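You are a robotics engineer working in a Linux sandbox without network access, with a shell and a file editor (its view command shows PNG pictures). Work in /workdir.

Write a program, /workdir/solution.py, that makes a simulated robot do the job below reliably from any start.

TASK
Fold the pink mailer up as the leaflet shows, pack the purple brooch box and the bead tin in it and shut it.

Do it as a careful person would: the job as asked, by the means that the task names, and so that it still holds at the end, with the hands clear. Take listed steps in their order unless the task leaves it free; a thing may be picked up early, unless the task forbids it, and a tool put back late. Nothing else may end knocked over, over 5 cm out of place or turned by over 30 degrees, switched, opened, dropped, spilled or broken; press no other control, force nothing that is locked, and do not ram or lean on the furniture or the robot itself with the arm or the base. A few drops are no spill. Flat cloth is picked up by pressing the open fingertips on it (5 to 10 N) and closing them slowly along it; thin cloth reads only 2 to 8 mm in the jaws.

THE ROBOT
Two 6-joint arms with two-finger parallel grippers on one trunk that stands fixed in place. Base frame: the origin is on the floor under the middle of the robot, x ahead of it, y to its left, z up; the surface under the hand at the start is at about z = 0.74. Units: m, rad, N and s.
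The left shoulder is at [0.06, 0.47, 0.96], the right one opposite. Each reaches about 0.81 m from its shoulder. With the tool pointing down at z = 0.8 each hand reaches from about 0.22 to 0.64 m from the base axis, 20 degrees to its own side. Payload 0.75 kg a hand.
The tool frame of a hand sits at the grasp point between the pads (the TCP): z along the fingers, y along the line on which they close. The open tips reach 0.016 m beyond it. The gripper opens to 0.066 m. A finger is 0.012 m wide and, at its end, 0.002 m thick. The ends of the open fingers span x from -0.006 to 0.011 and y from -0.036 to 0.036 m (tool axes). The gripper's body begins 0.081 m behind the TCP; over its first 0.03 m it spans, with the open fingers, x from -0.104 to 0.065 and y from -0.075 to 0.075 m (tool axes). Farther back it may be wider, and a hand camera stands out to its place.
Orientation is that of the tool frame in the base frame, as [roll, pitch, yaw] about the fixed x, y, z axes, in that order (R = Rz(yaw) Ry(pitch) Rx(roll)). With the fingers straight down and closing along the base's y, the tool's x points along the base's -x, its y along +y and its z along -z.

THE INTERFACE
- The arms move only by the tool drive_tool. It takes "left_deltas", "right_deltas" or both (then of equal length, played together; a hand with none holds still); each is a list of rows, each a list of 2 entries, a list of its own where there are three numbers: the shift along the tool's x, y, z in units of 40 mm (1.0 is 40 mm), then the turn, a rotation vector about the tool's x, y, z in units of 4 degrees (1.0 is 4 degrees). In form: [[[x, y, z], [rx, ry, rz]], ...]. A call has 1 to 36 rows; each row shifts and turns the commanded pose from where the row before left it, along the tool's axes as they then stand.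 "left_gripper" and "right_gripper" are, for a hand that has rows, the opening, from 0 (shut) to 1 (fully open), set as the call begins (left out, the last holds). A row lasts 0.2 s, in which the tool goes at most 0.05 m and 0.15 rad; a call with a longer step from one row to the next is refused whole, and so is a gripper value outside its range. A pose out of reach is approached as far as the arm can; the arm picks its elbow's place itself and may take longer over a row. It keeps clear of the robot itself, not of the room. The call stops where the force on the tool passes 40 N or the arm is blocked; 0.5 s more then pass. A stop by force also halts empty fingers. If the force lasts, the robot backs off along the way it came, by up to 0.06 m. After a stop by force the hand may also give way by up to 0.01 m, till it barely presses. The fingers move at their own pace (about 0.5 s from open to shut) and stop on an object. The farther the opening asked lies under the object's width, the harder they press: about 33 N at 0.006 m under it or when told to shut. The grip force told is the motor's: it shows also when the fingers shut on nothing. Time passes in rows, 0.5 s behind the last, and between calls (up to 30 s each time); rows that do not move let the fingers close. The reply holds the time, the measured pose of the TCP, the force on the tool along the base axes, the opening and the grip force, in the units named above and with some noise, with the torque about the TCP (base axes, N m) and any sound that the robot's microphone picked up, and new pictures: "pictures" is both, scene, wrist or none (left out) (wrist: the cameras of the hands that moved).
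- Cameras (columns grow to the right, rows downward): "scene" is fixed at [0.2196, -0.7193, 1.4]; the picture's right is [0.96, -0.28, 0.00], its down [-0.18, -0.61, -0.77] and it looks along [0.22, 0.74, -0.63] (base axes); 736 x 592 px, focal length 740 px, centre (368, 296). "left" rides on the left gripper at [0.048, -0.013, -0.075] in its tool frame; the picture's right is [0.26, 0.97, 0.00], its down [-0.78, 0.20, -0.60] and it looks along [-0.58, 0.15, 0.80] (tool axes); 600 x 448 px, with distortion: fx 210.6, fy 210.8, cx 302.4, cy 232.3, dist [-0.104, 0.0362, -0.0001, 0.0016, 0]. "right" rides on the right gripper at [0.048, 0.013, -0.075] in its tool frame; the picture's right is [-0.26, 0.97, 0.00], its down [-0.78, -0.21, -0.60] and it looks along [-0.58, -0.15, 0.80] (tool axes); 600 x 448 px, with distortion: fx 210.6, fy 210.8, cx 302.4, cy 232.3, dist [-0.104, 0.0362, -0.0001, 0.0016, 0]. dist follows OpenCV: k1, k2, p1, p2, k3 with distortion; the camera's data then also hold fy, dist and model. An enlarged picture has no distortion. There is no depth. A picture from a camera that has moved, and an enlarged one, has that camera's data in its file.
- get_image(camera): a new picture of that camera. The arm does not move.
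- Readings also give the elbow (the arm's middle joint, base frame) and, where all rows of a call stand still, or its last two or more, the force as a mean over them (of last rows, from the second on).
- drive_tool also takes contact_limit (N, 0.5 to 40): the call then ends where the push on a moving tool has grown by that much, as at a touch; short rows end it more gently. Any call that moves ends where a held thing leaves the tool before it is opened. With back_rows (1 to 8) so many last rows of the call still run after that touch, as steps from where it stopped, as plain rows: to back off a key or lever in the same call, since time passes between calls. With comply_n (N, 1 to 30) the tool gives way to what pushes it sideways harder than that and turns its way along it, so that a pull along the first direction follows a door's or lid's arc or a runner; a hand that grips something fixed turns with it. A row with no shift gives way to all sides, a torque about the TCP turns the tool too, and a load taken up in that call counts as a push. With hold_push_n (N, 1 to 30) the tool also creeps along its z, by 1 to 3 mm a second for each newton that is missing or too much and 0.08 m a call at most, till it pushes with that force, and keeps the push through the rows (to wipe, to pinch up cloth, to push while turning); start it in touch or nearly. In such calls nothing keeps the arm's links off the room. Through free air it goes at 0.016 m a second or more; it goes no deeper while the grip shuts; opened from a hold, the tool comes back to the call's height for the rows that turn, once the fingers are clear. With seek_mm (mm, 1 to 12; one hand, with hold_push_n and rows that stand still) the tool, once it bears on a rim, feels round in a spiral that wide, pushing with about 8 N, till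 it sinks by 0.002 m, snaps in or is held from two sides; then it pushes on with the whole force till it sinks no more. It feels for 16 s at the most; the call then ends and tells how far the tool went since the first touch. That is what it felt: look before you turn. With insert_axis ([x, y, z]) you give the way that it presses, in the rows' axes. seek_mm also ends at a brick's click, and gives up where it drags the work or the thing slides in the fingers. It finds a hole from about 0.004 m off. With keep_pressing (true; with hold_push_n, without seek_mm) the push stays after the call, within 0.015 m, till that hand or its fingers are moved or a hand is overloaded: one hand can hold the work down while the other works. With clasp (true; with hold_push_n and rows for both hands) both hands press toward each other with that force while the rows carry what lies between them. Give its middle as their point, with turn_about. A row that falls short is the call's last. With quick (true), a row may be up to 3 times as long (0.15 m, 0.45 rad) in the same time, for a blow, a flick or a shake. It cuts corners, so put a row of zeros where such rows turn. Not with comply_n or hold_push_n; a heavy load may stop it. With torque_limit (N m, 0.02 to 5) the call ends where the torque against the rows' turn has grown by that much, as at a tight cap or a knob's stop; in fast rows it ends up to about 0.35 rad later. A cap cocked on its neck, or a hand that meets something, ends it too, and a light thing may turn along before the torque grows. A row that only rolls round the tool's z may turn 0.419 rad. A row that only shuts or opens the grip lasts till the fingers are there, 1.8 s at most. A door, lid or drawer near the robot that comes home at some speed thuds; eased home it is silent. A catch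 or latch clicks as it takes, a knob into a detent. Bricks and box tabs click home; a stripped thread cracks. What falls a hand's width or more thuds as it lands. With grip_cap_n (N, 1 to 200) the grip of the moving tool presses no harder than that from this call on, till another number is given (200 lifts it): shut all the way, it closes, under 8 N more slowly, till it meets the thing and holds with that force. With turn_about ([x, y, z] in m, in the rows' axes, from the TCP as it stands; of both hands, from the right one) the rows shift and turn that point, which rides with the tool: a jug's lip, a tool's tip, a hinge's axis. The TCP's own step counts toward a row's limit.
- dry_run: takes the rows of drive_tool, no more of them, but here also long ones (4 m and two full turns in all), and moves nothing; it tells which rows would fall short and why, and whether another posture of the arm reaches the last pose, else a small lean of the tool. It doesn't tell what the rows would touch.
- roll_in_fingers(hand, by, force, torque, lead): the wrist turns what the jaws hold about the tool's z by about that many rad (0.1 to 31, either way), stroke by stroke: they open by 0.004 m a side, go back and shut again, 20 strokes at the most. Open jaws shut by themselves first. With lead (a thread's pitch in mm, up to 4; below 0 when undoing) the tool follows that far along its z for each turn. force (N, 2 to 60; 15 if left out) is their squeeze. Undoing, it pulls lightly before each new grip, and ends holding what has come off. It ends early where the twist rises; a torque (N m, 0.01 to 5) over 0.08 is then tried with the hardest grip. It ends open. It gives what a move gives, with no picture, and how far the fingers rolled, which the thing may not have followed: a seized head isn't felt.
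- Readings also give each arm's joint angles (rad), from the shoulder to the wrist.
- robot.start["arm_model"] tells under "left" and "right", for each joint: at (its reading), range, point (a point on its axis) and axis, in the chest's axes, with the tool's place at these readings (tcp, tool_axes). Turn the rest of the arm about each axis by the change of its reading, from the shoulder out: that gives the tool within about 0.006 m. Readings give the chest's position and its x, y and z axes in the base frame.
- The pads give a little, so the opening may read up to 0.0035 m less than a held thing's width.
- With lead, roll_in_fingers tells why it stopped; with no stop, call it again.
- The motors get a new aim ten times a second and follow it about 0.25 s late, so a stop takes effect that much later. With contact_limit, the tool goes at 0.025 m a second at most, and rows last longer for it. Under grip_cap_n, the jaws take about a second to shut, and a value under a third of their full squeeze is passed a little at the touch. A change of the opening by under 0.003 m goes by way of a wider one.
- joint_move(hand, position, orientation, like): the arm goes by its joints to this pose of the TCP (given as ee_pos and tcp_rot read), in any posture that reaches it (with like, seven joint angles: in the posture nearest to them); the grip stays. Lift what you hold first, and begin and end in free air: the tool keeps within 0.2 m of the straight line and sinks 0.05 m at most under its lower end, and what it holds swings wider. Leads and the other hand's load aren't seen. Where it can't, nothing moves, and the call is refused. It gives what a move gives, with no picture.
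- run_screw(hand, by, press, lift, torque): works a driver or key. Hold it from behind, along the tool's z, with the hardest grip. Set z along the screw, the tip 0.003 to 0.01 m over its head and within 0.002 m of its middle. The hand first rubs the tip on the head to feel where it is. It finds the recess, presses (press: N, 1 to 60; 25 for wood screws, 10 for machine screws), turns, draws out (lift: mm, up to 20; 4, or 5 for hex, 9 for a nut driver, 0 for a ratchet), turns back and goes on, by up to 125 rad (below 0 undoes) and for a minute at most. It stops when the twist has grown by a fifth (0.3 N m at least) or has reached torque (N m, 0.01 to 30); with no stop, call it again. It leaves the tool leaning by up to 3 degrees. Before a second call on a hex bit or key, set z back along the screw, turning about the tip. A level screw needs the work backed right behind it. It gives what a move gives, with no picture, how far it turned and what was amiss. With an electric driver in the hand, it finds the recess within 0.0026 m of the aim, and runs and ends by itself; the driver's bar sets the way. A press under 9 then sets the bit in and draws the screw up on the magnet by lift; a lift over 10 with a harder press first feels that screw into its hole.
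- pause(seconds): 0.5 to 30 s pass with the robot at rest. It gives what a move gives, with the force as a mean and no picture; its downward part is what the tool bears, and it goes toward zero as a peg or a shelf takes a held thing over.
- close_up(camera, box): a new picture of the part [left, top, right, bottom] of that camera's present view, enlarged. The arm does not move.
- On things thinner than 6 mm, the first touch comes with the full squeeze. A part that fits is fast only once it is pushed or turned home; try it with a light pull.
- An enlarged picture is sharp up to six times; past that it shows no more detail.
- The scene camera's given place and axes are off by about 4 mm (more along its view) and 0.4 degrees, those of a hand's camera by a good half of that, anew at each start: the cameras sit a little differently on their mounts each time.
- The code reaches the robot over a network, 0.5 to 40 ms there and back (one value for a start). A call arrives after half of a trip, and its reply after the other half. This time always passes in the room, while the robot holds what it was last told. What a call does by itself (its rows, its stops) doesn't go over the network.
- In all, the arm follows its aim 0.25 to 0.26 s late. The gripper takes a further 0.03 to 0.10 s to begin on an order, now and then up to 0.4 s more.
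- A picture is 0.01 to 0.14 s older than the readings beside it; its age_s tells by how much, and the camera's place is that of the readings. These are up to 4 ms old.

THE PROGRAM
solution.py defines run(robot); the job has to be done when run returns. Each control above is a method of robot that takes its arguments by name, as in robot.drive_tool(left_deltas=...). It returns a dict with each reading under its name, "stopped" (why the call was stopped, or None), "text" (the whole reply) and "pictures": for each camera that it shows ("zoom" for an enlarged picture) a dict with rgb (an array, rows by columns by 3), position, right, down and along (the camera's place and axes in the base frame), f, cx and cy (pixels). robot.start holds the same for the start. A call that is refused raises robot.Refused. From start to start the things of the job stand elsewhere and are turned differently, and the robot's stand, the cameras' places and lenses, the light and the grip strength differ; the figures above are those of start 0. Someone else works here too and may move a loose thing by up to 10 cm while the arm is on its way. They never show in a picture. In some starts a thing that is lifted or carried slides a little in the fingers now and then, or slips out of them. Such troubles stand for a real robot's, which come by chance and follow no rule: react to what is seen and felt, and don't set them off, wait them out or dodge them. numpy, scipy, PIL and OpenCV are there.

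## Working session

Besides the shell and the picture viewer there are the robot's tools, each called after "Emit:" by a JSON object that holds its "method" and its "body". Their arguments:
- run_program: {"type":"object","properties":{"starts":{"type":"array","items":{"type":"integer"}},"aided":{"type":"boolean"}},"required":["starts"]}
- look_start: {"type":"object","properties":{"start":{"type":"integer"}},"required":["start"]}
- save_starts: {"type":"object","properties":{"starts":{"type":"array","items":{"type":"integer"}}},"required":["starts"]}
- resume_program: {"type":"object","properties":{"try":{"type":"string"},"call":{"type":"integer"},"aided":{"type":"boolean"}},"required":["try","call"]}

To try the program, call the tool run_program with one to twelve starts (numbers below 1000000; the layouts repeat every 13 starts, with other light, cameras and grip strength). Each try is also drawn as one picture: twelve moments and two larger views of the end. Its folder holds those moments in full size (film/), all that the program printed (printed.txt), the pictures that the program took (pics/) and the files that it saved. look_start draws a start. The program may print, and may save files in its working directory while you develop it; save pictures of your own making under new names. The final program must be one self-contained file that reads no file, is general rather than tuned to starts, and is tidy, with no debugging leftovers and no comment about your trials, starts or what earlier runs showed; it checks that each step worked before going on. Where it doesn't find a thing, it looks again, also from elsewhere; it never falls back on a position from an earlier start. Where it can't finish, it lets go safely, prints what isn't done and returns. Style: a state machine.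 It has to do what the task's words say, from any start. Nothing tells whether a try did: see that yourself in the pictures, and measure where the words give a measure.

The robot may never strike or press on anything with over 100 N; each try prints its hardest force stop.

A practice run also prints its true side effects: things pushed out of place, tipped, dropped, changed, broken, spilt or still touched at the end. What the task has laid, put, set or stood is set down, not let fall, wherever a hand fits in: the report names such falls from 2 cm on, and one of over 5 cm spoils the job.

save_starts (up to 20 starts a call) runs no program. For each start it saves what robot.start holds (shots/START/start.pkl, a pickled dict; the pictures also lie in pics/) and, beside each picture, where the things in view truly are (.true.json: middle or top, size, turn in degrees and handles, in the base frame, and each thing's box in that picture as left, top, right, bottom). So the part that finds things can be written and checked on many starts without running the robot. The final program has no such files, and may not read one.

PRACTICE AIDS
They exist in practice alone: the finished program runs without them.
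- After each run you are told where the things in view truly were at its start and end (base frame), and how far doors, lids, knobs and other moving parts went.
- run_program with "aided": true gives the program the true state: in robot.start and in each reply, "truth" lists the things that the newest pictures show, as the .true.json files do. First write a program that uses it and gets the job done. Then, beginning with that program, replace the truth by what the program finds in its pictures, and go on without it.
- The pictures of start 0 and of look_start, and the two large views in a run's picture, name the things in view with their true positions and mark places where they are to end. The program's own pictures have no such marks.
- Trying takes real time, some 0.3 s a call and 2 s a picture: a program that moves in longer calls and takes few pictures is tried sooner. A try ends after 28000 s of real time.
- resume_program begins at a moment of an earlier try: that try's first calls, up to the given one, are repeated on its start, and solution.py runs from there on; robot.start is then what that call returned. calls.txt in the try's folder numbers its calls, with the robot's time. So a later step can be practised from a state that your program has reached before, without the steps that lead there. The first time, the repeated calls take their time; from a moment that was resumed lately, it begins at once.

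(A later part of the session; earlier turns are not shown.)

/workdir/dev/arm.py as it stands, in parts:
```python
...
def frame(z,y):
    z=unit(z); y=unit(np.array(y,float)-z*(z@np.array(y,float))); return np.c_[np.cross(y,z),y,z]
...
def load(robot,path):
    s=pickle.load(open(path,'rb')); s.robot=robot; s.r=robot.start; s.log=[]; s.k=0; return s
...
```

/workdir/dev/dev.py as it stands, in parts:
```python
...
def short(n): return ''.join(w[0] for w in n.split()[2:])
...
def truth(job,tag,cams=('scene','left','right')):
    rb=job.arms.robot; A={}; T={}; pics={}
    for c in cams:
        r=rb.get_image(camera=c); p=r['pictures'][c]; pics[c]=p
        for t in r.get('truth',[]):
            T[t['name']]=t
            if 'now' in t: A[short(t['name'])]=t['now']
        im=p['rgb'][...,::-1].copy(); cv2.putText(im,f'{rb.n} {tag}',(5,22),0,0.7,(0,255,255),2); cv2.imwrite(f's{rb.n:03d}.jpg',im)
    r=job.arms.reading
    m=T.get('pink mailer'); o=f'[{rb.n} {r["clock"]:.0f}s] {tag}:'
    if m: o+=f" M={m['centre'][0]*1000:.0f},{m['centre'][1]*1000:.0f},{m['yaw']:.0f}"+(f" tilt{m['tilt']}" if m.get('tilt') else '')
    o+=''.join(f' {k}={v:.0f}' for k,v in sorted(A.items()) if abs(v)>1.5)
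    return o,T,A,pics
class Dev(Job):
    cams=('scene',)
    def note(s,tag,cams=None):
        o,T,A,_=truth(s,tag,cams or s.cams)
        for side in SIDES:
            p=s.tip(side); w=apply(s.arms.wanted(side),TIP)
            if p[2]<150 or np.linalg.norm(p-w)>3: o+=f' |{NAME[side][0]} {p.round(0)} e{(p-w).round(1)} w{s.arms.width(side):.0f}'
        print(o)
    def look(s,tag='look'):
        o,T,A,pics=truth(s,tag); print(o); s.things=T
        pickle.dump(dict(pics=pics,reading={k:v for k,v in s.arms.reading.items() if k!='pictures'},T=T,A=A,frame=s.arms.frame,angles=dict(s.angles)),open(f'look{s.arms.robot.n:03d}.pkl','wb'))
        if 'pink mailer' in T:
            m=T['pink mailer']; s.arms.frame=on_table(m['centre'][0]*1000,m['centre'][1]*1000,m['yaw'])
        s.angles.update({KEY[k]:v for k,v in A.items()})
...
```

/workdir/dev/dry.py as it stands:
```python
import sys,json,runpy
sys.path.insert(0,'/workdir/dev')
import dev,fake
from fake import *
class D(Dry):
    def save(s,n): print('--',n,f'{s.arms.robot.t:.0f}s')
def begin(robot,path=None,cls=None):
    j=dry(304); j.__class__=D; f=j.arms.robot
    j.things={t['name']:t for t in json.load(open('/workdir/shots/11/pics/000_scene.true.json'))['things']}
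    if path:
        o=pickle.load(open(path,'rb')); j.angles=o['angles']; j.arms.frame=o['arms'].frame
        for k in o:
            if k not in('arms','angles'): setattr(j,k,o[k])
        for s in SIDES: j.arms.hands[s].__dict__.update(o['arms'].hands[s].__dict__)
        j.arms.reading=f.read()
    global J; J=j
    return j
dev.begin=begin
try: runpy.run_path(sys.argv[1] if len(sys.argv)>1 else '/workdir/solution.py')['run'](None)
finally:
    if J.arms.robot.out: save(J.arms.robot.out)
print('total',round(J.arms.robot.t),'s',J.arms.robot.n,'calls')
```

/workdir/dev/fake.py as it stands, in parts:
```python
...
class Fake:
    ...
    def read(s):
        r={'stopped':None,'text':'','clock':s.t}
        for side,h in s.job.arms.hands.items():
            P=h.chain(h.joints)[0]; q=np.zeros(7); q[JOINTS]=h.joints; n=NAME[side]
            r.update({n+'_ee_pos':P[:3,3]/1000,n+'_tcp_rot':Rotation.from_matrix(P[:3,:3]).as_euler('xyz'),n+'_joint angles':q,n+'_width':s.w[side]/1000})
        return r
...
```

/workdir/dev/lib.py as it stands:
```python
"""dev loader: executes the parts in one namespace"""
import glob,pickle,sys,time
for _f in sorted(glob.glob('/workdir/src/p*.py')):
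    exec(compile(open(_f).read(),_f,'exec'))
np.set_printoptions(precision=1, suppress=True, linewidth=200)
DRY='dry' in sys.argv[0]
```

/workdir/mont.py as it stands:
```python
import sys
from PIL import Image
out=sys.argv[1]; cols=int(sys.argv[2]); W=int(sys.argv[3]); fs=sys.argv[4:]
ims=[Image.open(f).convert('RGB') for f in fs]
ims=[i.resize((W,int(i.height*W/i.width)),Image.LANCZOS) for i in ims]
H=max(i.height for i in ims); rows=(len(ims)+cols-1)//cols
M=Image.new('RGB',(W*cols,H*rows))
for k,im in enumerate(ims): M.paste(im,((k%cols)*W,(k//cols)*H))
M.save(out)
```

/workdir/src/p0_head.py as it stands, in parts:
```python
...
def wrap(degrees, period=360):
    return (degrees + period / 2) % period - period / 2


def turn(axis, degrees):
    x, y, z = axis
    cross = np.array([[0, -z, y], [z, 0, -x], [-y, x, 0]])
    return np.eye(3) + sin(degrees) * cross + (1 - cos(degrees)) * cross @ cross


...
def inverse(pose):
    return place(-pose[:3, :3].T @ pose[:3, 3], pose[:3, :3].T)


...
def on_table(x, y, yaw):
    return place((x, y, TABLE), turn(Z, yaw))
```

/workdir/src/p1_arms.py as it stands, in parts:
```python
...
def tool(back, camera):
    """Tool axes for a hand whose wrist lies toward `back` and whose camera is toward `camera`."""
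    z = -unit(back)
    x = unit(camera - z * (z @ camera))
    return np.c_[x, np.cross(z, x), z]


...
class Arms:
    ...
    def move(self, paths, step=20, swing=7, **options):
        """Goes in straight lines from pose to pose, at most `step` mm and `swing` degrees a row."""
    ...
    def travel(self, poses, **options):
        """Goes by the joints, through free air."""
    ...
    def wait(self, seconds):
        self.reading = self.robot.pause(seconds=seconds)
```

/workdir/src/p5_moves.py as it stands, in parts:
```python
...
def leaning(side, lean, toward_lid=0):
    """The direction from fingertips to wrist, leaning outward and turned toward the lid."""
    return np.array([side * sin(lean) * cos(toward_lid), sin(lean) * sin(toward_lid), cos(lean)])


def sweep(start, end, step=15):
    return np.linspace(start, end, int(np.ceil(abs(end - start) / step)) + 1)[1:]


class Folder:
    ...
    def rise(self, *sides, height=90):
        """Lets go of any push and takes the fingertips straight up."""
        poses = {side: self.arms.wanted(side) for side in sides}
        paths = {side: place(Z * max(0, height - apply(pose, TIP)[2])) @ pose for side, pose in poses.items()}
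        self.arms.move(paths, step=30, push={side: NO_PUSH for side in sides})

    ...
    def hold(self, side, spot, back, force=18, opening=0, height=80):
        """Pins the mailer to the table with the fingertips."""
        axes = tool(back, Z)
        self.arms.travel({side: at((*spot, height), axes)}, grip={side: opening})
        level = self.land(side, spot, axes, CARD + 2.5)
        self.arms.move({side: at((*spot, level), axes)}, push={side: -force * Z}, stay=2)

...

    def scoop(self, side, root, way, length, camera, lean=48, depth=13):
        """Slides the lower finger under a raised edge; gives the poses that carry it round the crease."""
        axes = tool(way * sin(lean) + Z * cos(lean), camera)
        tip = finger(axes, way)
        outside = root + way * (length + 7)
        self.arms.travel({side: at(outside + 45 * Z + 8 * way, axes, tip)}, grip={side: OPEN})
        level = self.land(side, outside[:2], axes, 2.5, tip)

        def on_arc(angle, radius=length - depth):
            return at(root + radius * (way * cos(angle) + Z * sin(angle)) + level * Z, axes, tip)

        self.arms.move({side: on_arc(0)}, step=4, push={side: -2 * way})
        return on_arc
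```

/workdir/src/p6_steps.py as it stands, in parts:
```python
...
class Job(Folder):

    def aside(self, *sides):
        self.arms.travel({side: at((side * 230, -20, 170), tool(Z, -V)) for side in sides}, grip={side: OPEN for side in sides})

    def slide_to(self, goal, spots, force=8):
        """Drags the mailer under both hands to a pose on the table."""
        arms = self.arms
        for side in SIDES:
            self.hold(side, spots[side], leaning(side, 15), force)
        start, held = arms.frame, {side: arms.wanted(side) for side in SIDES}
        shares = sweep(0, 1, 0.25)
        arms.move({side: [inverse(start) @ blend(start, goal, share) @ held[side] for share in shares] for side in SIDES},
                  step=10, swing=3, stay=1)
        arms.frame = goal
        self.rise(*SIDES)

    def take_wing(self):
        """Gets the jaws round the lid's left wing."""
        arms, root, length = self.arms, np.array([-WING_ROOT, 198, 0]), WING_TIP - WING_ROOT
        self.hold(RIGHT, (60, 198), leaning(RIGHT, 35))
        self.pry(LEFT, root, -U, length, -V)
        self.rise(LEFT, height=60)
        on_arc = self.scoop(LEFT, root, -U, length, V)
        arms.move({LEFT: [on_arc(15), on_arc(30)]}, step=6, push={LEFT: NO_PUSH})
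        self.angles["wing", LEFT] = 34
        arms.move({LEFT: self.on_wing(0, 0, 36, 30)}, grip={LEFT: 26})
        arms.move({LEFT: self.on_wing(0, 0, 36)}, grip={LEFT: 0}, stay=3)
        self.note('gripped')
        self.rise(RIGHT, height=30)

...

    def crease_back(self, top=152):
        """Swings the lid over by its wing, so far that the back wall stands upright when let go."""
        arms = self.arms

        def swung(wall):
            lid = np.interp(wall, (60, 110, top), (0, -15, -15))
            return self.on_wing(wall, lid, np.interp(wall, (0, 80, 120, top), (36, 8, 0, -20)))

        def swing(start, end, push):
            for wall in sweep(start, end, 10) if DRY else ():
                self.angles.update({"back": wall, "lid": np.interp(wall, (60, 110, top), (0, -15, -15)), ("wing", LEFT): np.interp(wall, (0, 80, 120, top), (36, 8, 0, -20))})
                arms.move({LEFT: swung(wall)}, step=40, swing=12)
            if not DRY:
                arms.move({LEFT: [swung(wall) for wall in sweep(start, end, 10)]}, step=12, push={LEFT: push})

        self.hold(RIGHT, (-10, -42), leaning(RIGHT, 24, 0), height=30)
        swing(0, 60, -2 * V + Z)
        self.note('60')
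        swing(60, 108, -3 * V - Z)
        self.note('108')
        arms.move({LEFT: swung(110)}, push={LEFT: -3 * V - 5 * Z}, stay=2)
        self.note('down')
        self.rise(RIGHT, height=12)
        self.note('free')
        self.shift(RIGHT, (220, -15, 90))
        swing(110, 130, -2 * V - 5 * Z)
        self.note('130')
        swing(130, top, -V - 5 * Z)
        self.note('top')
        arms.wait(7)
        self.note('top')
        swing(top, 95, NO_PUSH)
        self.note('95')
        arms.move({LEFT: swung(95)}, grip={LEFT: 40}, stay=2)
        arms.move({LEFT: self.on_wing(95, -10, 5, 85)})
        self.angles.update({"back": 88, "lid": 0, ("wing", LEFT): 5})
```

Emit:
{"method": "resume_program", "body": {"try": "022_start11", "call": 11, "aided": true}}

```text
start 11: the program ran to its end; ended at 87 s after 49 calls; force stops 0; side effects: none; picture: runs/025_start11/film.png
truly, at the start (base frame, m): pink mailer middle [0.304, 0.0, 0.741], turned -88.0 degrees; purple brooch box middle [0.402, 0.331, 0.749], turned -103.0 degrees; pink mailer inside top [0.308, 0.001, 0.743], turned -88.0 degrees; bead tin middle [0.474, -0.226, 0.748], turned 56.0 degrees; pink mailer right outer wall middle [0.31, -0.128, 0.741], turned to 0.0 degrees (shut 90.0, open 0.0); pink mailer right wall top middle [0.311, -0.162, 0.741], turned to 0.0 degrees (shut 90.0, open 0.0); pink mailer right back ear middle [0.4, -0.118, 0.741], turned to 0.0 degrees (shut 90.0, open 0.0); pink mailer right inner wall middle [0.313, -0.196, 0.741], turned to 0.0 degrees (shut 90.0, open 0.0); pink mailer right front ear middle [0.219, -0.126, 0.741], turned to -0.0 degrees (shut 90.0, open 0.0); pink mailer left back ear middle [0.39, 0.126, 0.741], turned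 to 0.0 degrees (shut 90.0, open 0.0); pink mailer left inner wall middle [0.296, 0.196, 0.741], turned to 0.0 degrees (shut 90.0, open 0.0); pink mailer left wall top middle [0.297, 0.163, 0.741], turned to 0.0 degrees (shut 90.0, open 0.0); pink mailer back wall middle [0.397, 0.004, 0.741], turned to -0.0 degrees (shut 90.0, open 0.0); pink mailer left outer wall middle [0.299, 0.129, 0.741], turned to 0.0 degrees (shut 90.0, open 0.0); pink mailer right lid wing middle [0.493, -0.101, 0.741], turned to 0.0 degrees (shut 90.0, open 0.0); pink mailer front wall middle [0.213, -0.004, 0.741], turned to 0.0 degrees (shut 90.0, open 0.0)
truly, at the end (base frame, m): pink mailer middle [0.295, -0.015, 0.741], turned -89.0 degrees; purple brooch box middle [0.402, 0.331, 0.749], turned -103.0 degrees; pink mailer inside top [0.299, -0.015, 0.743], turned -89.0 degrees; bead tin middle [0.397, -0.424, 0.748], turned 0.0 degrees; pink mailer right lid wing middle [0.382, -0.123, 0.861], turned to 0.2 degrees (shut 90.0, open 0.0); pink mailer left lid wing middle [0.376, 0.096, 0.862], turned to 3.2 degrees (shut 90.0, open 0.0); pink mailer right inner wall middle [0.3, -0.211, 0.742], turned to -0.0 degrees (shut 90.0, open 0.0); pink mailer left inner wall middle [0.291, 0.181, 0.743], turned to 0.2 degrees (shut 90.0, open 0.0); pink mailer right wall top middle [0.299, -0.178, 0.742], turned to 0.0 degrees (shut 90.0, open 0.0); pink mailer right back ear middle [0.366, -0.136, 0.77], turned to -0.9 degrees (shut 90.0, open 0.0); pink mailer left wall top middle [0.292, 0.148, 0.742], turned to 0.3 degrees (shut 90.0, open 0.0); pink mailer right outer wall middle [0.298, -0.144, 0.742], turned to 0.1 degrees (shut 90.0, open 0.0); pink mailer left back ear middle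 [0.36, 0.109, 0.77], turned to -0.9 degrees (shut 90.0, open 0.0); pink mailer left outer wall middle [0.293, 0.114, 0.742], turned to 0.5 degrees (shut 90.0, open 0.0); pink mailer right front ear middle [0.207, -0.139, 0.742], turned to 0.1 degrees (shut 90.0, open 0.0); pink mailer left front ear middle [0.202, 0.105, 0.743], turned to 1.3 degrees (shut 90.0, open 0.0)
truly, parts that move: pink mailer right outer wall turns from 90 (shut) to 0 (open) degrees: 0 at the start, 0 to 0.6 on the way, 0.1 at the end; pink mailer right wall top turns from 90 (shut) to 0 (open) degrees: 0 at the start, 0 to 0 on the way, 0 at the end; pink mailer right back ear turns from 90 (shut) to 0 (open) degrees: 0 at the start, -6.7 to 0.1 on the way, -0.9 at the end; pink mailer right inner wall turns from 90 (shut) to 0 (open) degrees: 0 at the start, 0 to 0 on the way, -0 at the end; pink mailer right front ear turns from 90 (shut) to 0 (open) degrees: -0 at the start, -0 to 0.1 on the way, 0.1 at the end; pink mailer left back ear turns from 90 (shut) to 0 (open) degrees: 0 at the start, -6.7 to 0.1 on the way, -0.9 at the end; pink mailer left inner wall turns from 90 (shut) to 0 (open) degrees: 0 at the start, 0 to 0.2 on the way, 0.2 at the end; pink mailer left wall top turns from 90 (shut) to 0 (open) degrees: 0 at the start, 0 to 0.3 on the way, 0.3 at the end
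[21 29s] pried: M=304,-1,-88 llw=20 |l [-100.  199.   23.] e[ 3.1  1.  -1.2] w66 |r [ 60. 198.   6.] e[-0.4  0.2 -0.3] w0
[32 49s] gripped: M=306,0,-89 llw=33 |l [-105.  201.   19.] e[-4.2  3.3  6.5] w2 |r [ 62. 200.   6.] e[ 2.2  1.7 -0.5] w0
SAVED a call 33
[39 58s] 60: M=307,-5,-88 tilt4 bw=48 fw=4 l=9 llw=17 |l [-108.  131.  128.] e[-3.7  5.7  5.7] w2 |r [ -9. -45.   6.] e[ 1.3 -3.3  1. ] w0
[41 60s] 108: M=307,-6,-88 tilt1 bw=96 llw=6 |l [-109.   44.  138.] e[-4.7  7.1  3.1] w2 |r [ -8. -45.   6.] e[ 1.8 -3.5  0.1] w0
[43 62s] down: M=307,-6,-88 bw=99 llw=6 |l [-109.   41.  136.] e[-4.9  7.3  2.2] w2 |r [ -8. -45.   5.] e[ 1.9 -3.5  0. ] w0
[45 62s] free: M=292,-12,-89 bw=97 llw=5 |l [-103.   31.  136.] e[ 1.6 -2.4  2.5] w2 |r [ -8. -43.  13.] e[ 1.8 -1.   0.7] w0
[48 67s] 130: M=290,-18,-92 l=-3 |l [-99. -14. 119.] e[ 5.5 -5.7  2.1] w2 |r [210. -55. 101.] e[-0.3  2.  -0.7] w0
[50 68s] top: M=290,-19,-92 l=4 lbe=-2 llw=-15 rbe=-2 |l [-100.  -45.   95.] e[ 3.2 -1.4  8.7] w2 |r [210. -55. 101.] e[-0.3  1.8 -0.7] w0
[52 76s] top: M=290,-19,-92 l=2 lbe=-7 llw=-15 rbe=-7 |l [-100.  -46.   94.] e[ 3.1 -2.3  7.8] w2 |r [210. -56. 102.] e[-0.1  1.3 -0.1] w0
[54 79s] 95: M=295,-15,-89 tilt2 llw=7 low=2 |l [-104.   61.  137.] e[ 0.  -0.5 -0.5] w2 |r [210. -56. 102.] e[-0.   1.2  0. ] w0
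[60 86s] look: M=295,-15,-89 llw=3
SAVED b call 60
```

```bash
cd /workdir; python3 mont.py v/a.png 3 600 runs/025_start11/s043.jpg runs/025_start11/s048.jpg runs/025_start11/s052.jpg runs/025_start11/s058.jpg runs/025_start11/s059.jpg runs/025_start11/s060.jpg
python3 - <<'E'
import pickle
d=pickle.load(open('/workdir/runs/025_start11/look060.pkl','rb'))
for k,t in d['T'].items():
    if 'ear' in k or 'wing' in k: print(k,t['axis'],t['pivot'],t['now'])
E
python3 - <<'E'
s=open('/workdir/dev/dev.py').read()
s=s.replace("    r=job.arms.reading\n","""    r=job.arms.reading
    v=job.arms.frame[:3,1]; ax={short(k):np.array(t['axis']) for k,t in T.items() if 'axis' in t}
    def via(keys,sg):
        for k in keys:
            if k in ax:
                a=ax[k]*(-1 if k[0]=='r' else 1)*sg
                return np.degrees(np.arctan2(a[2],a@v*sg))
    for k,keys,sg in(('bw',('lbe','rbe'),1),('fw',('lfe','rfe'),-1)):
        if k not in A and via(keys,sg) is not None: A[k]=via(keys,sg)
    if 'l' not in A and 'bw' in A and via(('llw','rlw'),1) is not None: A['l']=wrap(via(('llw','rlw'),1)-A['bw'])
""")
open('/workdir/dev/dev.py','w').write(s)
E
```

```text
pink mailer right lid wing [-0.18, 0.0, -0.98] [0.381, -0.1, 0.859] 0.2
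pink mailer left lid wing [0.18, 0.0, 0.98] [0.377, 0.074, 0.859] 3.2
pink mailer right back ear [-0.19, 0.0, -0.98] [0.365, -0.108, 0.772] -0.9
pink mailer left back ear [0.19, 0.0, 0.98] [0.361, 0.081, 0.772] -0.9
pink mailer right front ear [-1.0, -0.02, 0.02] [0.205, -0.112, 0.742] 0.1
pink mailer left front ear [1.0, 0.02, -0.02] [0.201, 0.078, 0.742] 1.3
```

View /workdir/v/a.png

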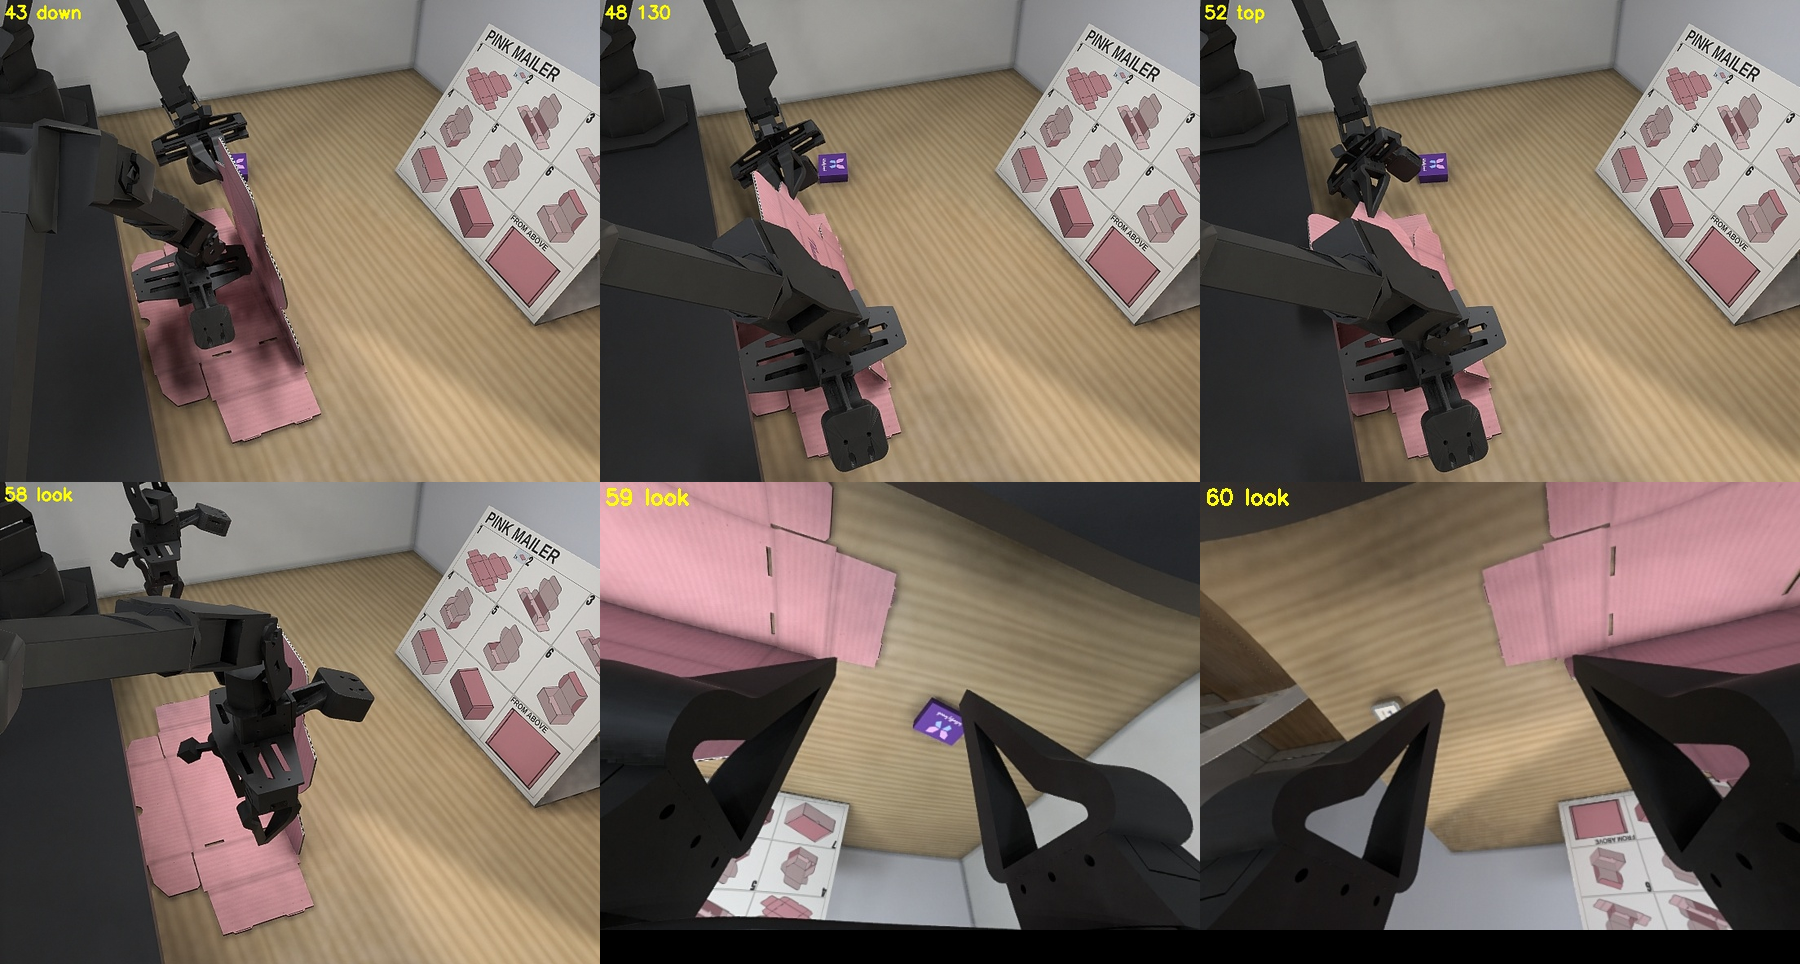

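```bash
cd /workdir; python3 - <<'E'
s=open('src/p6_steps.py').read()
s=s.replace("def crease_back(self, top=152)","def crease_back(self, top=162)")
s=s.replace("(0, -15, -15)","(0, -15, -18)")
s=s.replace('''        self.note('60')
''','').replace('''        self.note('108')
''','').replace('''        self.note('down')
''','').replace('''        self.note('130')
''','').replace('''        self.note('95')
''','').replace("swing(130, top, -V - 5 * Z)\n        self.note('top')","swing(130, top, -V - 8 * Z)")
a=s.index('    def aside'); b=s.index('    def slide_to')
s=s[:a]+'''    def aside(self, *sides):
        """Takes hands out of the way, to where their cameras see the mailer."""
        poses = {side: at((side * 185, -75, 190), tool(leaning(side, 30, -20), Z)) for side in sides}
        self.arms.travel(poses, grip={side: OPEN for side in sides})

'''+s[b:]
s=s.replace("self.hold(side, spots[side], leaning(side, 15), force)","self.hold(side, spots[side], leaning(side, 22), force)")
s+='''
    def crease_front(self, top=152):
        arms, length = self.arms, 60.3
        self.hold(RIGHT, (20, -15), leaning(RIGHT, 35, 0))
        self.pry(LEFT, np.array([-35, -HALF_DEPTH, 0]), -V, length, U)
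        self.angles["front"] = 7
        self.rise(LEFT, height=50)
        self.rise(RIGHT, height=25)
        self.note('set')
        self.hold(RIGHT, (62, 10), leaning(RIGHT, 42, 0), height=25)
        on_arc = self.scoop(LEFT, np.array([-20, -HALF_DEPTH, 0]), -V, length, U, lean=32, depth=9)
        self.note('under')
        arms.move({LEFT: [on_arc(angle) for angle in sweep(0, 60, 10)]}, step=7, push={LEFT: Z + V})
        self.note('60')
        arms.move({LEFT: [on_arc(angle) for angle in sweep(60, 110)]}, step=8, push={LEFT: 3 * V})
        self.note('110')
        arms.move({LEFT: [on_arc(angle) for angle in sweep(110, top, 10)]}, step=8, push={LEFT: 2 * V - 4 * Z})
        self.note('top')
        arms.wait(7)
        arms.move({LEFT: [on_arc(angle) for angle in sweep(top, 70)]}, step=10, push={LEFT: NO_PUSH})
        self.angles["front"] = 88
        self.rise(LEFT, RIGHT, height=90)
'''
open('src/p6_steps.py','w').write(s)
E
cat > solution.py <<'E'
import sys
sys.path.insert(0,'/workdir/dev')
from dev import *
def run(robot):
    j=begin(robot,'/workdir/runs/025_start11/a.pkl')
    j.crease_back(); j.aside(*SIDES); j.look(); j.save('a')
    j.slide_to(on_table(415,0,-90),{s:(s*75,-25) for s in SIDES}); j.aside(*SIDES); j.look(); j.save('b')
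    j.crease_front(); j.aside(*SIDES); j.look(); j.save('c')
E
python3 dev/dry.py 2>&1 | grep -v "Lfinger/Lwing=-1$"
```

```text
16s crease_back:60>rise:33 Rrail/lid=7
24s crease_back:64>swing:52 Lfinger/platform=11
-- a 44s
57s slide_to:17 Lrail/Lwing=-1 Lrail/lid=4 Rrail/Rwing=-1 Lroot/lid=1 Lroot/Lwing=-1 Lfinger/back=-1 Lfinger/lid=-1 Lfinger/Lwing=-1 Lfinger/Lback ear=-1 Lcam/lid=-1 Lcam/Lwing=-0 Lbody/Lwing=-1 Rfinger/lid=-0 Rfinger/Rwing=-1 Rfinger/Rback ear=-1 Rroot/lid=6 Rroot/Rwing=-1 Lbrk/Lwing=1 Rfinger/back=-1 Rcam/lid=-1 Rcam/Rwing=-0 Rbody/Rwing=-1 Rbrk/Rwing=5
-- b 60s
63s crease_front:74>hold:45 Rrail/lid=6 Rrail/Rwing=6
64s crease_front:74>hold:45 Rrail/lid=6 Rrail/Rwing=6
65s crease_front:74>hold:46 Rrail/lid=6 Rrail/Rwing=6
78s crease_front:78>rise:33 Rrail/lid=7 Rrail/Rwing=6
79s crease_front:80>hold:44 Rrail/lid=0 Rrail/Rwing=-0
80s crease_front:80>hold:45 Rrail/Rwing=-0
81s crease_front:80>hold:45 Rrail/Rwing=-1
82s crease_front:80>hold:46 Rrail/Rwing=-0
90s crease_front:81>scoop:71 L limit=5
95s crease_front:81>scoop:72 Lfinger/front=6 Lrail/platform=11
96s crease_front:81>scoop:72 Lfinger/front=7 Lrail/platform=11
97s crease_front:81>scoop:77 Lfinger/front=-1
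Traceback (most recent call last):
  File "/workdir/dev/dry.py", line 19, in <module>
    try: runpy.run_path(sys.argv[1] if len(sys.argv)>1 else '/workdir/solution.py')['run'](None)
         ~~~~~~~~~~~~~~~~~~~~~~~~~~~~~~~~~~~~~~~~~~~~~~~~~~~~~~~~~~~~~~~~~~~~~~~~~~~~~~~~~^^^^^^
  File "/workdir/solution.py", line 8, in run
    j.crease_front(); j.aside(*SIDES); j.look(); j.save('c')
    ~~~~~~~~~~~~~~^^
  File "/workdir/src/p6_steps.py", line 83, in crease_front
    arms.move({LEFT: [on_arc(angle) for angle in sweep(0, 60, 10)]}, step=7, push={LEFT: Z + V})
    ~~~~~~~~~^^^^^^^^^^^^^^^^^^^^^^^^^^^^^^^^^^^^^^^^^^^^^^^^^^^^^^^^^^^^^^^^^^^^^^^^^^^^^^^^^^^
  File "/workdir/src/p1_arms.py", line 150, in move
    tracks[side].append(self.hands[side].solve(pose, tracks[side][-1]))
                        ~~~~~~~~~~~~~~~~~~~~~~^^^^^^^^^^^^^^^^^^^^^^^^
  File "/workdir/src/p1_arms.py", line 87, in solve
    raise Trouble(f"the {self.name} arm cannot take the joint angles {np.degrees(joints).round()}")
lib.Trouble: the left arm cannot take the joint angles [  68.   40.   86.  -40.   51. -176.]
```

```bash
cd /workdir; python3 - <<'E'
s=open('src/p5_moves.py').read()
s=s.replace('''    def scoop(self, side, root, way, length, camera, lean=48, depth=13):
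        """Slides the lower finger under a raised edge; gives the poses that carry it round the crease."""
        axes = tool(way * sin(lean) + Z * cos(lean), camera)
''','''    def scoop(self, side, root, way, length, axes, depth=13):
        """Slides the lower finger under a raised edge; gives the poses that carry it round the crease."""
''')
open('src/p5_moves.py','w').write(s)
s=open('src/p6_steps.py').read()
s=s.replace("self.scoop(LEFT, root, -U, length, V)","self.scoop(LEFT, root, -U, length, tool(leaning(LEFT, 48), V))")
s=s.replace('''self.hold(RIGHT, (62, 10), leaning(RIGHT, 42, 0), height=25)
        on_arc = self.scoop(LEFT, np.array([-20, -HALF_DEPTH, 0]), -V, length, U, lean=32, depth=9)''','''self.hold(RIGHT, (75, 2), leaning(RIGHT, 42, -4), height=25)
        axes = tool(leaning(LEFT, 35, -65), turn(Z, -25) @ U)
        on_arc = self.scoop(LEFT, np.array([22, -HALF_DEPTH, 0]), -V, length, axes, depth=10)''')
s=s.replace('''        arms.move({side: [inverse(start)''','''        if DRY: arms.frame = goal; arms.move(held); return self.rise(*SIDES)
        arms.move({side: [inverse(start)''')
open('src/p6_steps.py','w').write(s)
E
python3 dev/dry.py 2>&1 | grep -v "Lfinger/Lwing=-1$"
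```

```text
16s crease_back:61>rise:33 Rrail/lid=7
24s crease_back:65>swing:53 Lfinger/platform=11
-- a 44s
-- b 58s
62s crease_front:75>hold:45 Rrail/lid=6 Rrail/Rwing=6
63s crease_front:75>hold:45 Rrail/lid=6 Rrail/Rwing=6
64s crease_front:75>hold:46 Rrail/lid=6 Rrail/Rwing=6
77s crease_front:79>rise:33 Rrail/lid=7 Rrail/Rwing=6
78s crease_front:81>hold:44 Rrail/Rwing=-0
79s crease_front:81>hold:45 Rrail/Rwing=2
80s crease_front:81>hold:45 Rrail/Rwing=4
81s crease_front:81>hold:46 Rrail/Rwing=5
83s crease_front:83>scoop:70 L limit=3
Traceback (most recent call last):
  File "/workdir/dev/dry.py", line 19, in <module>
    try: runpy.run_path(sys.argv[1] if len(sys.argv)>1 else '/workdir/solution.py')['run'](None)
         ~~~~~~~~~~~~~~~~~~~~~~~~~~~~~~~~~~~~~~~~~~~~~~~~~~~~~~~~~~~~~~~~~~~~~~~~~~~~~~~~~^^^^^^
  File "/workdir/solution.py", line 8, in run
    j.crease_front(); j.aside(*SIDES); j.look(); j.save('c')
    ~~~~~~~~~~~~~~^^
  File "/workdir/src/p6_steps.py", line 83, in crease_front
    on_arc = self.scoop(LEFT, np.array([22, -HALF_DEPTH, 0]), -V, length, axes, depth=10)
  File "/workdir/src/p5_moves.py", line 71, in scoop
    level = self.land(side, outside[:2], axes, 2.5, tip)
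  File "/workdir/dev/fake.py", line 50, in land
    def land(s,side,spot,axes,level,tip=TIP): super().land(side,spot,axes,level,tip); return level
                                              ~~~~~~~~~~~~^^^^^^^^^^^^^^^^^^^^^^^^^^
  File "/workdir/src/p5_moves.py", line 37, in land
    self.arms.move({side: at((*spot, level + 7), axes, tip)}, push={side: NO_PUSH})
    ~~~~~~~~~~~~~~^^^^^^^^^^^^^^^^^^^^^^^^^^^^^^^^^^^^^^^^^^^^^^^^^^^^^^^^^^^^^^^^^
  File "/workdir/src/p1_arms.py", line 150, in move
    tracks[side].append(self.hands[side].solve(pose, tracks[side][-1]))
                        ~~~~~~~~~~~~~~~~~~~~~~^^^^^^^^^^^^^^^^^^^^^^^^
  File "/workdir/src/p1_arms.py", line 87, in solve
    raise Trouble(f"the {self.name} arm cannot take the joint angles {np.degrees(joints).round()}")
lib.Trouble: the left arm cannot take the joint angles [ 72.  42.  89. -50.  35. 176.]
```

```bash
cd /workdir; ls; ls src dev runs | head -100; cat src/p0_head.py src/p1_arms.py
```

```text
dev
mont.py
pics
runs
shots
solution.py
src
start0
tab.py
v
dev:
__pycache__
a1.py
a2.py
a3.py
a4.py
a5.py
a6.py
a7.py
a8.py
arm.py
blank.py
c1.py
c2.py
c3.py
c4.py
c5.py
cal11.pkl
dev.py
dry.py
fake.py
k1.py
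kin.py
lib.py
st.py
view.py

runs:
002_start0
003_start11
004_start11
005_start11
006_start11
007_start11
008_start11
009_start11
010_start11
011_start11
012_start11
013_start11
014_start11
015_start11
016_start11
017_start11
018_start11
019_start11
020_start11
021_start11
022_start11
023_start11
024_start11
025_start11

src:
p0_head.py
p1_arms.py
p2_mailer.py
p5_moves.py
p6_steps.py
"""Fold the pink mailer, pack the brooch box and the bead tin in it, and shut it.

Lengths are in mm and angles in degrees, joint angles apart. Work on the mailer is planned in its
own frame: the origin is on the table under the middle of its floor, u runs to the robot's right,
v toward the lid and z up.
"""
import cv2
import numpy as np
from scipy.ndimage import gaussian_filter1d, map_coordinates
from scipy.optimize import least_squares
from scipy.spatial.transform import Rotation

U, V, Z = np.eye(3)
LEFT, RIGHT = -1, 1
SIDES = (LEFT, RIGHT)
NAME = {LEFT: "left", RIGHT: "right"}
TABLE = 740.0


class Trouble(Exception):
    """A step cannot be carried out."""


# ---------------------------------------------------------------- geometry

def sin(degrees):
    return np.sin(np.radians(degrees))


def cos(degrees):
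    return np.cos(np.radians(degrees))


def unit(vector):
    return np.asarray(vector, float) / np.linalg.norm(vector)


def wrap(degrees, period=360):
    return (degrees + period / 2) % period - period / 2


def turn(axis, degrees):
    x, y, z = axis
    cross = np.array([[0, -z, y], [z, 0, -x], [-y, x, 0]])
    return np.eye(3) + sin(degrees) * cross + (1 - cos(degrees)) * cross @ cross


def place(point=(0, 0, 0), axes=np.eye(3)):
    pose = np.eye(4)
    pose[:3, :3], pose[:3, 3] = axes, point
    return pose


def about(point, axis, degrees):
    axes = turn(axis, degrees)
    return place(point - axes @ point, axes)


def nudge(change):
    """The pose for a shift and a rotation vector."""
    return place(change[:3], Rotation.from_rotvec(change[3:], degrees=True).as_matrix())


def apply(pose, points):
    return np.asarray(points, float) @ pose[:3, :3].T + pose[:3, 3]


def inverse(pose):
    return place(-pose[:3, :3].T @ pose[:3, 3], pose[:3, :3].T)


def rotation_vector(axes):
    return Rotation.from_matrix(axes).as_rotvec(degrees=True)


def gap(a, b):
    """The distance and the angle between two poses."""
    angle = np.arccos(np.clip((np.sum(a[:3, :3] * b[:3, :3]) - 1) / 2, -1, 1))
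    return np.linalg.norm(a[:3, 3] - b[:3, 3]), np.degrees(angle)


def blend(a, b, share):
    swing = nudge(np.r_[0, 0, 0, share * rotation_vector(a[:3, :3].T @ b[:3, :3])])
    return place(a[:3, 3] + share * (b[:3, 3] - a[:3, 3]), a[:3, :3] @ swing[:3, :3])


def on_table(x, y, yaw):
    return place((x, y, TABLE), turn(Z, yaw))


# ---------------------------------------------------------------- arms

JOINTS = [0, 1, 3, 4, 5, 6]
JOINT_STIFFNESS = np.array([70, 280, 250, 78, 45, 12.0])    # N m / rad
USUAL_JOINTS = np.radians([40, 25, 90, 20, 60, 0])
OPEN = 66.0
TIP = np.array([2.0, 0.0, 16.0])                            # between the fingertips, tool frame


def tool(back, camera):
    """Tool axes for a hand whose wrist lies toward `back` and whose camera is toward `camera`."""
    z = -unit(back)
    x = unit(camera - z * (z @ camera))
    return np.c_[x, np.cross(z, x), z]


def finger(axes, toward, opening=OPEN):
    """The tip of the finger that stands toward a direction, in the tool frame."""
    return TIP + np.sign(axes[:, 1] @ toward) * opening / 2 * V


def at(point, axes, tip=TIP):
    return place(np.subtract(point, axes @ tip), axes)


class Hand:
    """One arm: its kinematics, its calibration and the aim that its motors have."""

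    def __init__(self, side, start):
        self.name = NAME[side]
        model = start["arm_model"][self.name]
        chest = np.array(start["chest position"])
        self.zero = np.array(model["at"])[JOINTS]
        self.limits = np.array(model["range"])[JOINTS]
        self.points = 1000 * (np.array(model["point"])[JOINTS] + chest)
        self.axes = np.array([unit(model["axis"][j]) for j in JOINTS])
        u, _, vt = np.linalg.svd(np.array(model["tool_axes"]).T)
        self.home = place(1000 * (model["tcp"] + chest), u @ vt)
        self.offsets = np.zeros(6)
        self.shift = np.zeros(3)
        self.mount = np.zeros(6)
        self.restart(start)

    def restart(self, reading):
        self.aim = self.pose_read(reading)
        self.joints = self.joints_read(reading)
        self.drift = np.zeros(6)
        self.push = np.zeros(3)

    def chain(self, joints):
        """The tool's pose and the Jacobian at these joint angles."""
        axes, origin, points, directions = np.eye(3), np.zeros(3), [], []
        for point, axis, angle in zip(self.points, self.axes, np.degrees(joints - self.zero)):
            points.append(axes @ point + origin)
            directions.append(axes @ axis)
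            swing = turn(axis, angle)
            origin, axes = origin + axes @ (point - swing @ point), axes @ swing
        pose = place(origin, axes) @ self.home
        return pose, np.c_[np.cross(directions, pose[:3, 3] - np.array(points)), directions].T

    def invert(self, pose, joints):
        scale = np.array([1e-3, 1e-3, 1e-3, 1, 1, 1])
        for _ in range(40):
            now, jacobian = self.chain(joints)
            swing = np.radians(rotation_vector(pose[:3, :3] @ now[:3, :3].T))
            error, jacobian = scale * np.r_[pose[:3, 3] - now[:3, 3], swing], scale[:, None] * jacobian
            if np.abs(error).max() < 1e-5:
                return joints
            step = np.linalg.solve(jacobian.T @ jacobian + 1e-6 * np.eye(6), jacobian.T @ error)
            joints = joints + step * min(1, 0.4 / np.abs(step).max())
        raise Trouble(f"the {self.name} hand cannot reach its place")

    def pose_read(self, reading):
        axes = Rotation.from_euler("xyz", reading[self.name + "_tcp_rot"]).as_matrix()
        return place(1000 * np.array(reading[self.name + "_ee_pos"]), axes)

    def joints_read(self, reading):
        return self.invert(self.pose_read(reading), np.array(reading[self.name + "_joint angles"])[JOINTS])

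    def pose(self, joints):
        """Where the tool truly is when the joints read so."""
        return place(self.shift) @ self.chain(joints + self.offsets)[0]

    def solve(self, pose, near):
        joints = self.invert(place(-self.shift) @ pose, near + self.offsets) - self.offsets
        if np.any(joints < self.limits[:, 0]) or np.any(joints > self.limits[:, 1]):
            raise Trouble(f"the {self.name} arm cannot take the joint angles {np.degrees(joints).round()}")
        return joints

    def posture(self, pose):
        """The joints for a pose, with the wrist bent its usual way."""
        joints = self.invert(pose, USUAL_JOINTS)
        if joints[4] < 0:
            joints = joints * (1, 1, 1, 1, -1, 1) + (0, 0, 0, np.pi, 0, np.pi)
        return self.solve(pose, wrap(joints, 2 * np.pi))

    def aim_at(self, joints, force):
        """The pose to command for these joints: ahead of them by sag, friction and the wanted push."""
        self.drift = np.clip(self.drift + np.degrees(joints - self.joints) / 0.15, -1, 1)
        self.joints = joints
        load = np.sin(joints[1] + 0.2)
        sag = np.array([0, -0.05 - 0.6 * load, 0.1, 0, -0.15, 0])
        friction = np.array([0.08, 0.5 + 0.7 * load, 0.35, 0.1, 0.2, 0.15])
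        pose, jacobian = self.chain(joints)
        torque = jacobian.T @ np.r_[force, np.cross(pose[:3, :3] @ TIP, force)] / 1000
        self.aim = self.chain(joints + np.radians(sag + friction * self.drift) + torque / JOINT_STIFFNESS)[0]
        return self.aim


def divide(legs, step, swing):
    """Cuts legs, a pair of poses a hand, into equally many pieces and gives the pose after each."""
    count = max(1, int(np.ceil(np.max(np.array([gap(*leg) for leg in legs.values()]) / (step, swing)) - 0.01)))
    return {side: [blend(*leg, k / count) for k in range(1, count + 1)] for side, leg in legs.items()}


def row(start, end):
    step = inverse(start) @ end
    return [(step[:3, 3] / 40).tolist(), (rotation_vector(step[:3, :3]) / 4).tolist()]


class Arms:
    """Moves both hands. Poses and pushes are given in `frame`, in dicts by side."""

    def __init__(self, robot):
        self.robot = robot
        self.reading = robot.start
        self.hands = {side: Hand(side, robot.start) for side in SIDES}
        self.frame = np.eye(4)

    def wanted(self, side):
        hand = self.hands[side]
        return inverse(self.frame) @ hand.pose(hand.joints)

    def reached(self, side):
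        hand = self.hands[side]
        return inverse(self.frame) @ hand.pose(hand.joints_read(self.reading))

    def width(self, side):
        return 1000 * self.reading[NAME[side] + "_width"]

    def move(self, paths, step=20, swing=7, **options):
        """Goes in straight lines from pose to pose, at most `step` mm and `swing` degrees a row."""
        paths = {side: path if isinstance(path, list) else [path] for side, path in paths.items()}
        tracks = {side: [self.hands[side].joints] for side in paths}
        for index in range(max(map(len, paths.values()))):
            legs = {side: (self.hands[side].pose(tracks[side][-1]), self.frame @ path[min(index, len(path) - 1)])
                    for side, path in paths.items()}
            for side, poses in divide(legs, step, swing).items():
                for pose in poses:
                    tracks[side].append(self.hands[side].solve(pose, tracks[side][-1]))
        return self.play({side: track[1:] for side, track in tracks.items()}, **options)

    def travel(self, poses, **options):
        """Goes by the joints, through free air."""
        count = 1
        ends = {side: self.hands[side].posture(self.frame @ pose) for side, pose in poses.items()}
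        while True:
            tracks = {side: np.linspace(self.hands[side].joints, end, count + 1) for side, end in ends.items()}
            ways = [[self.hands[side].pose(joints) for joints in track] for side, track in tracks.items()]
            size = max(np.max(np.divide(gap(a, b), (35, 7))) for way in ways for a, b in zip(way, way[1:]))
            if size <= 1:
                return self.play({side: list(track[1:]) for side, track in tracks.items()}, **options)
            count = int(count * size) + 1

    def play(self, tracks, push=None, grip=None, stay=0, **options):
        """Sends joint tracks; a push lasts till another is given. Tells whether all rows ran."""
        aims = {side: [self.hands[side].aim] for side in tracks}
        length = max(map(len, tracks.values())) + stay
        before = {side: self.hands[side].push for side in tracks}
        for side, force in (push or {}).items():
            self.hands[side].push = self.frame[:3, :3] @ force
        for index in range(length):
            share, legs = min(1, (index + 1) / min(3, length)), {}
            for side, track in tracks.items():
                hand = self.hands[side]
                force = before[side] + share * (hand.push - before[side])
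                legs[side] = aims[side][-1], hand.aim_at(track[min(index, len(track) - 1)], force)
            for side, poses in divide(legs, 48, 8.3).items():
                aims[side] += poses
        rows = {side: [row(*leg) for leg in zip(poses, poses[1:])] for side, poses in aims.items()}
        options.update({NAME[side] + "_gripper": opening / OPEN for side, opening in (grip or {}).items()})
        for first in range(0, max(map(len, rows.values())), 36):
            deltas = {NAME[side] + "_deltas": rows[side][first:first + 36] for side in rows}
            self.reading = self.robot.drive_tool(**deltas, **options)
            if self.reading["stopped"]:
                for side in rows:
                    self.hands[side].restart(self.reading)
                return False
        return True

    def wait(self, seconds):
        self.reading = self.robot.pause(seconds=seconds)
```

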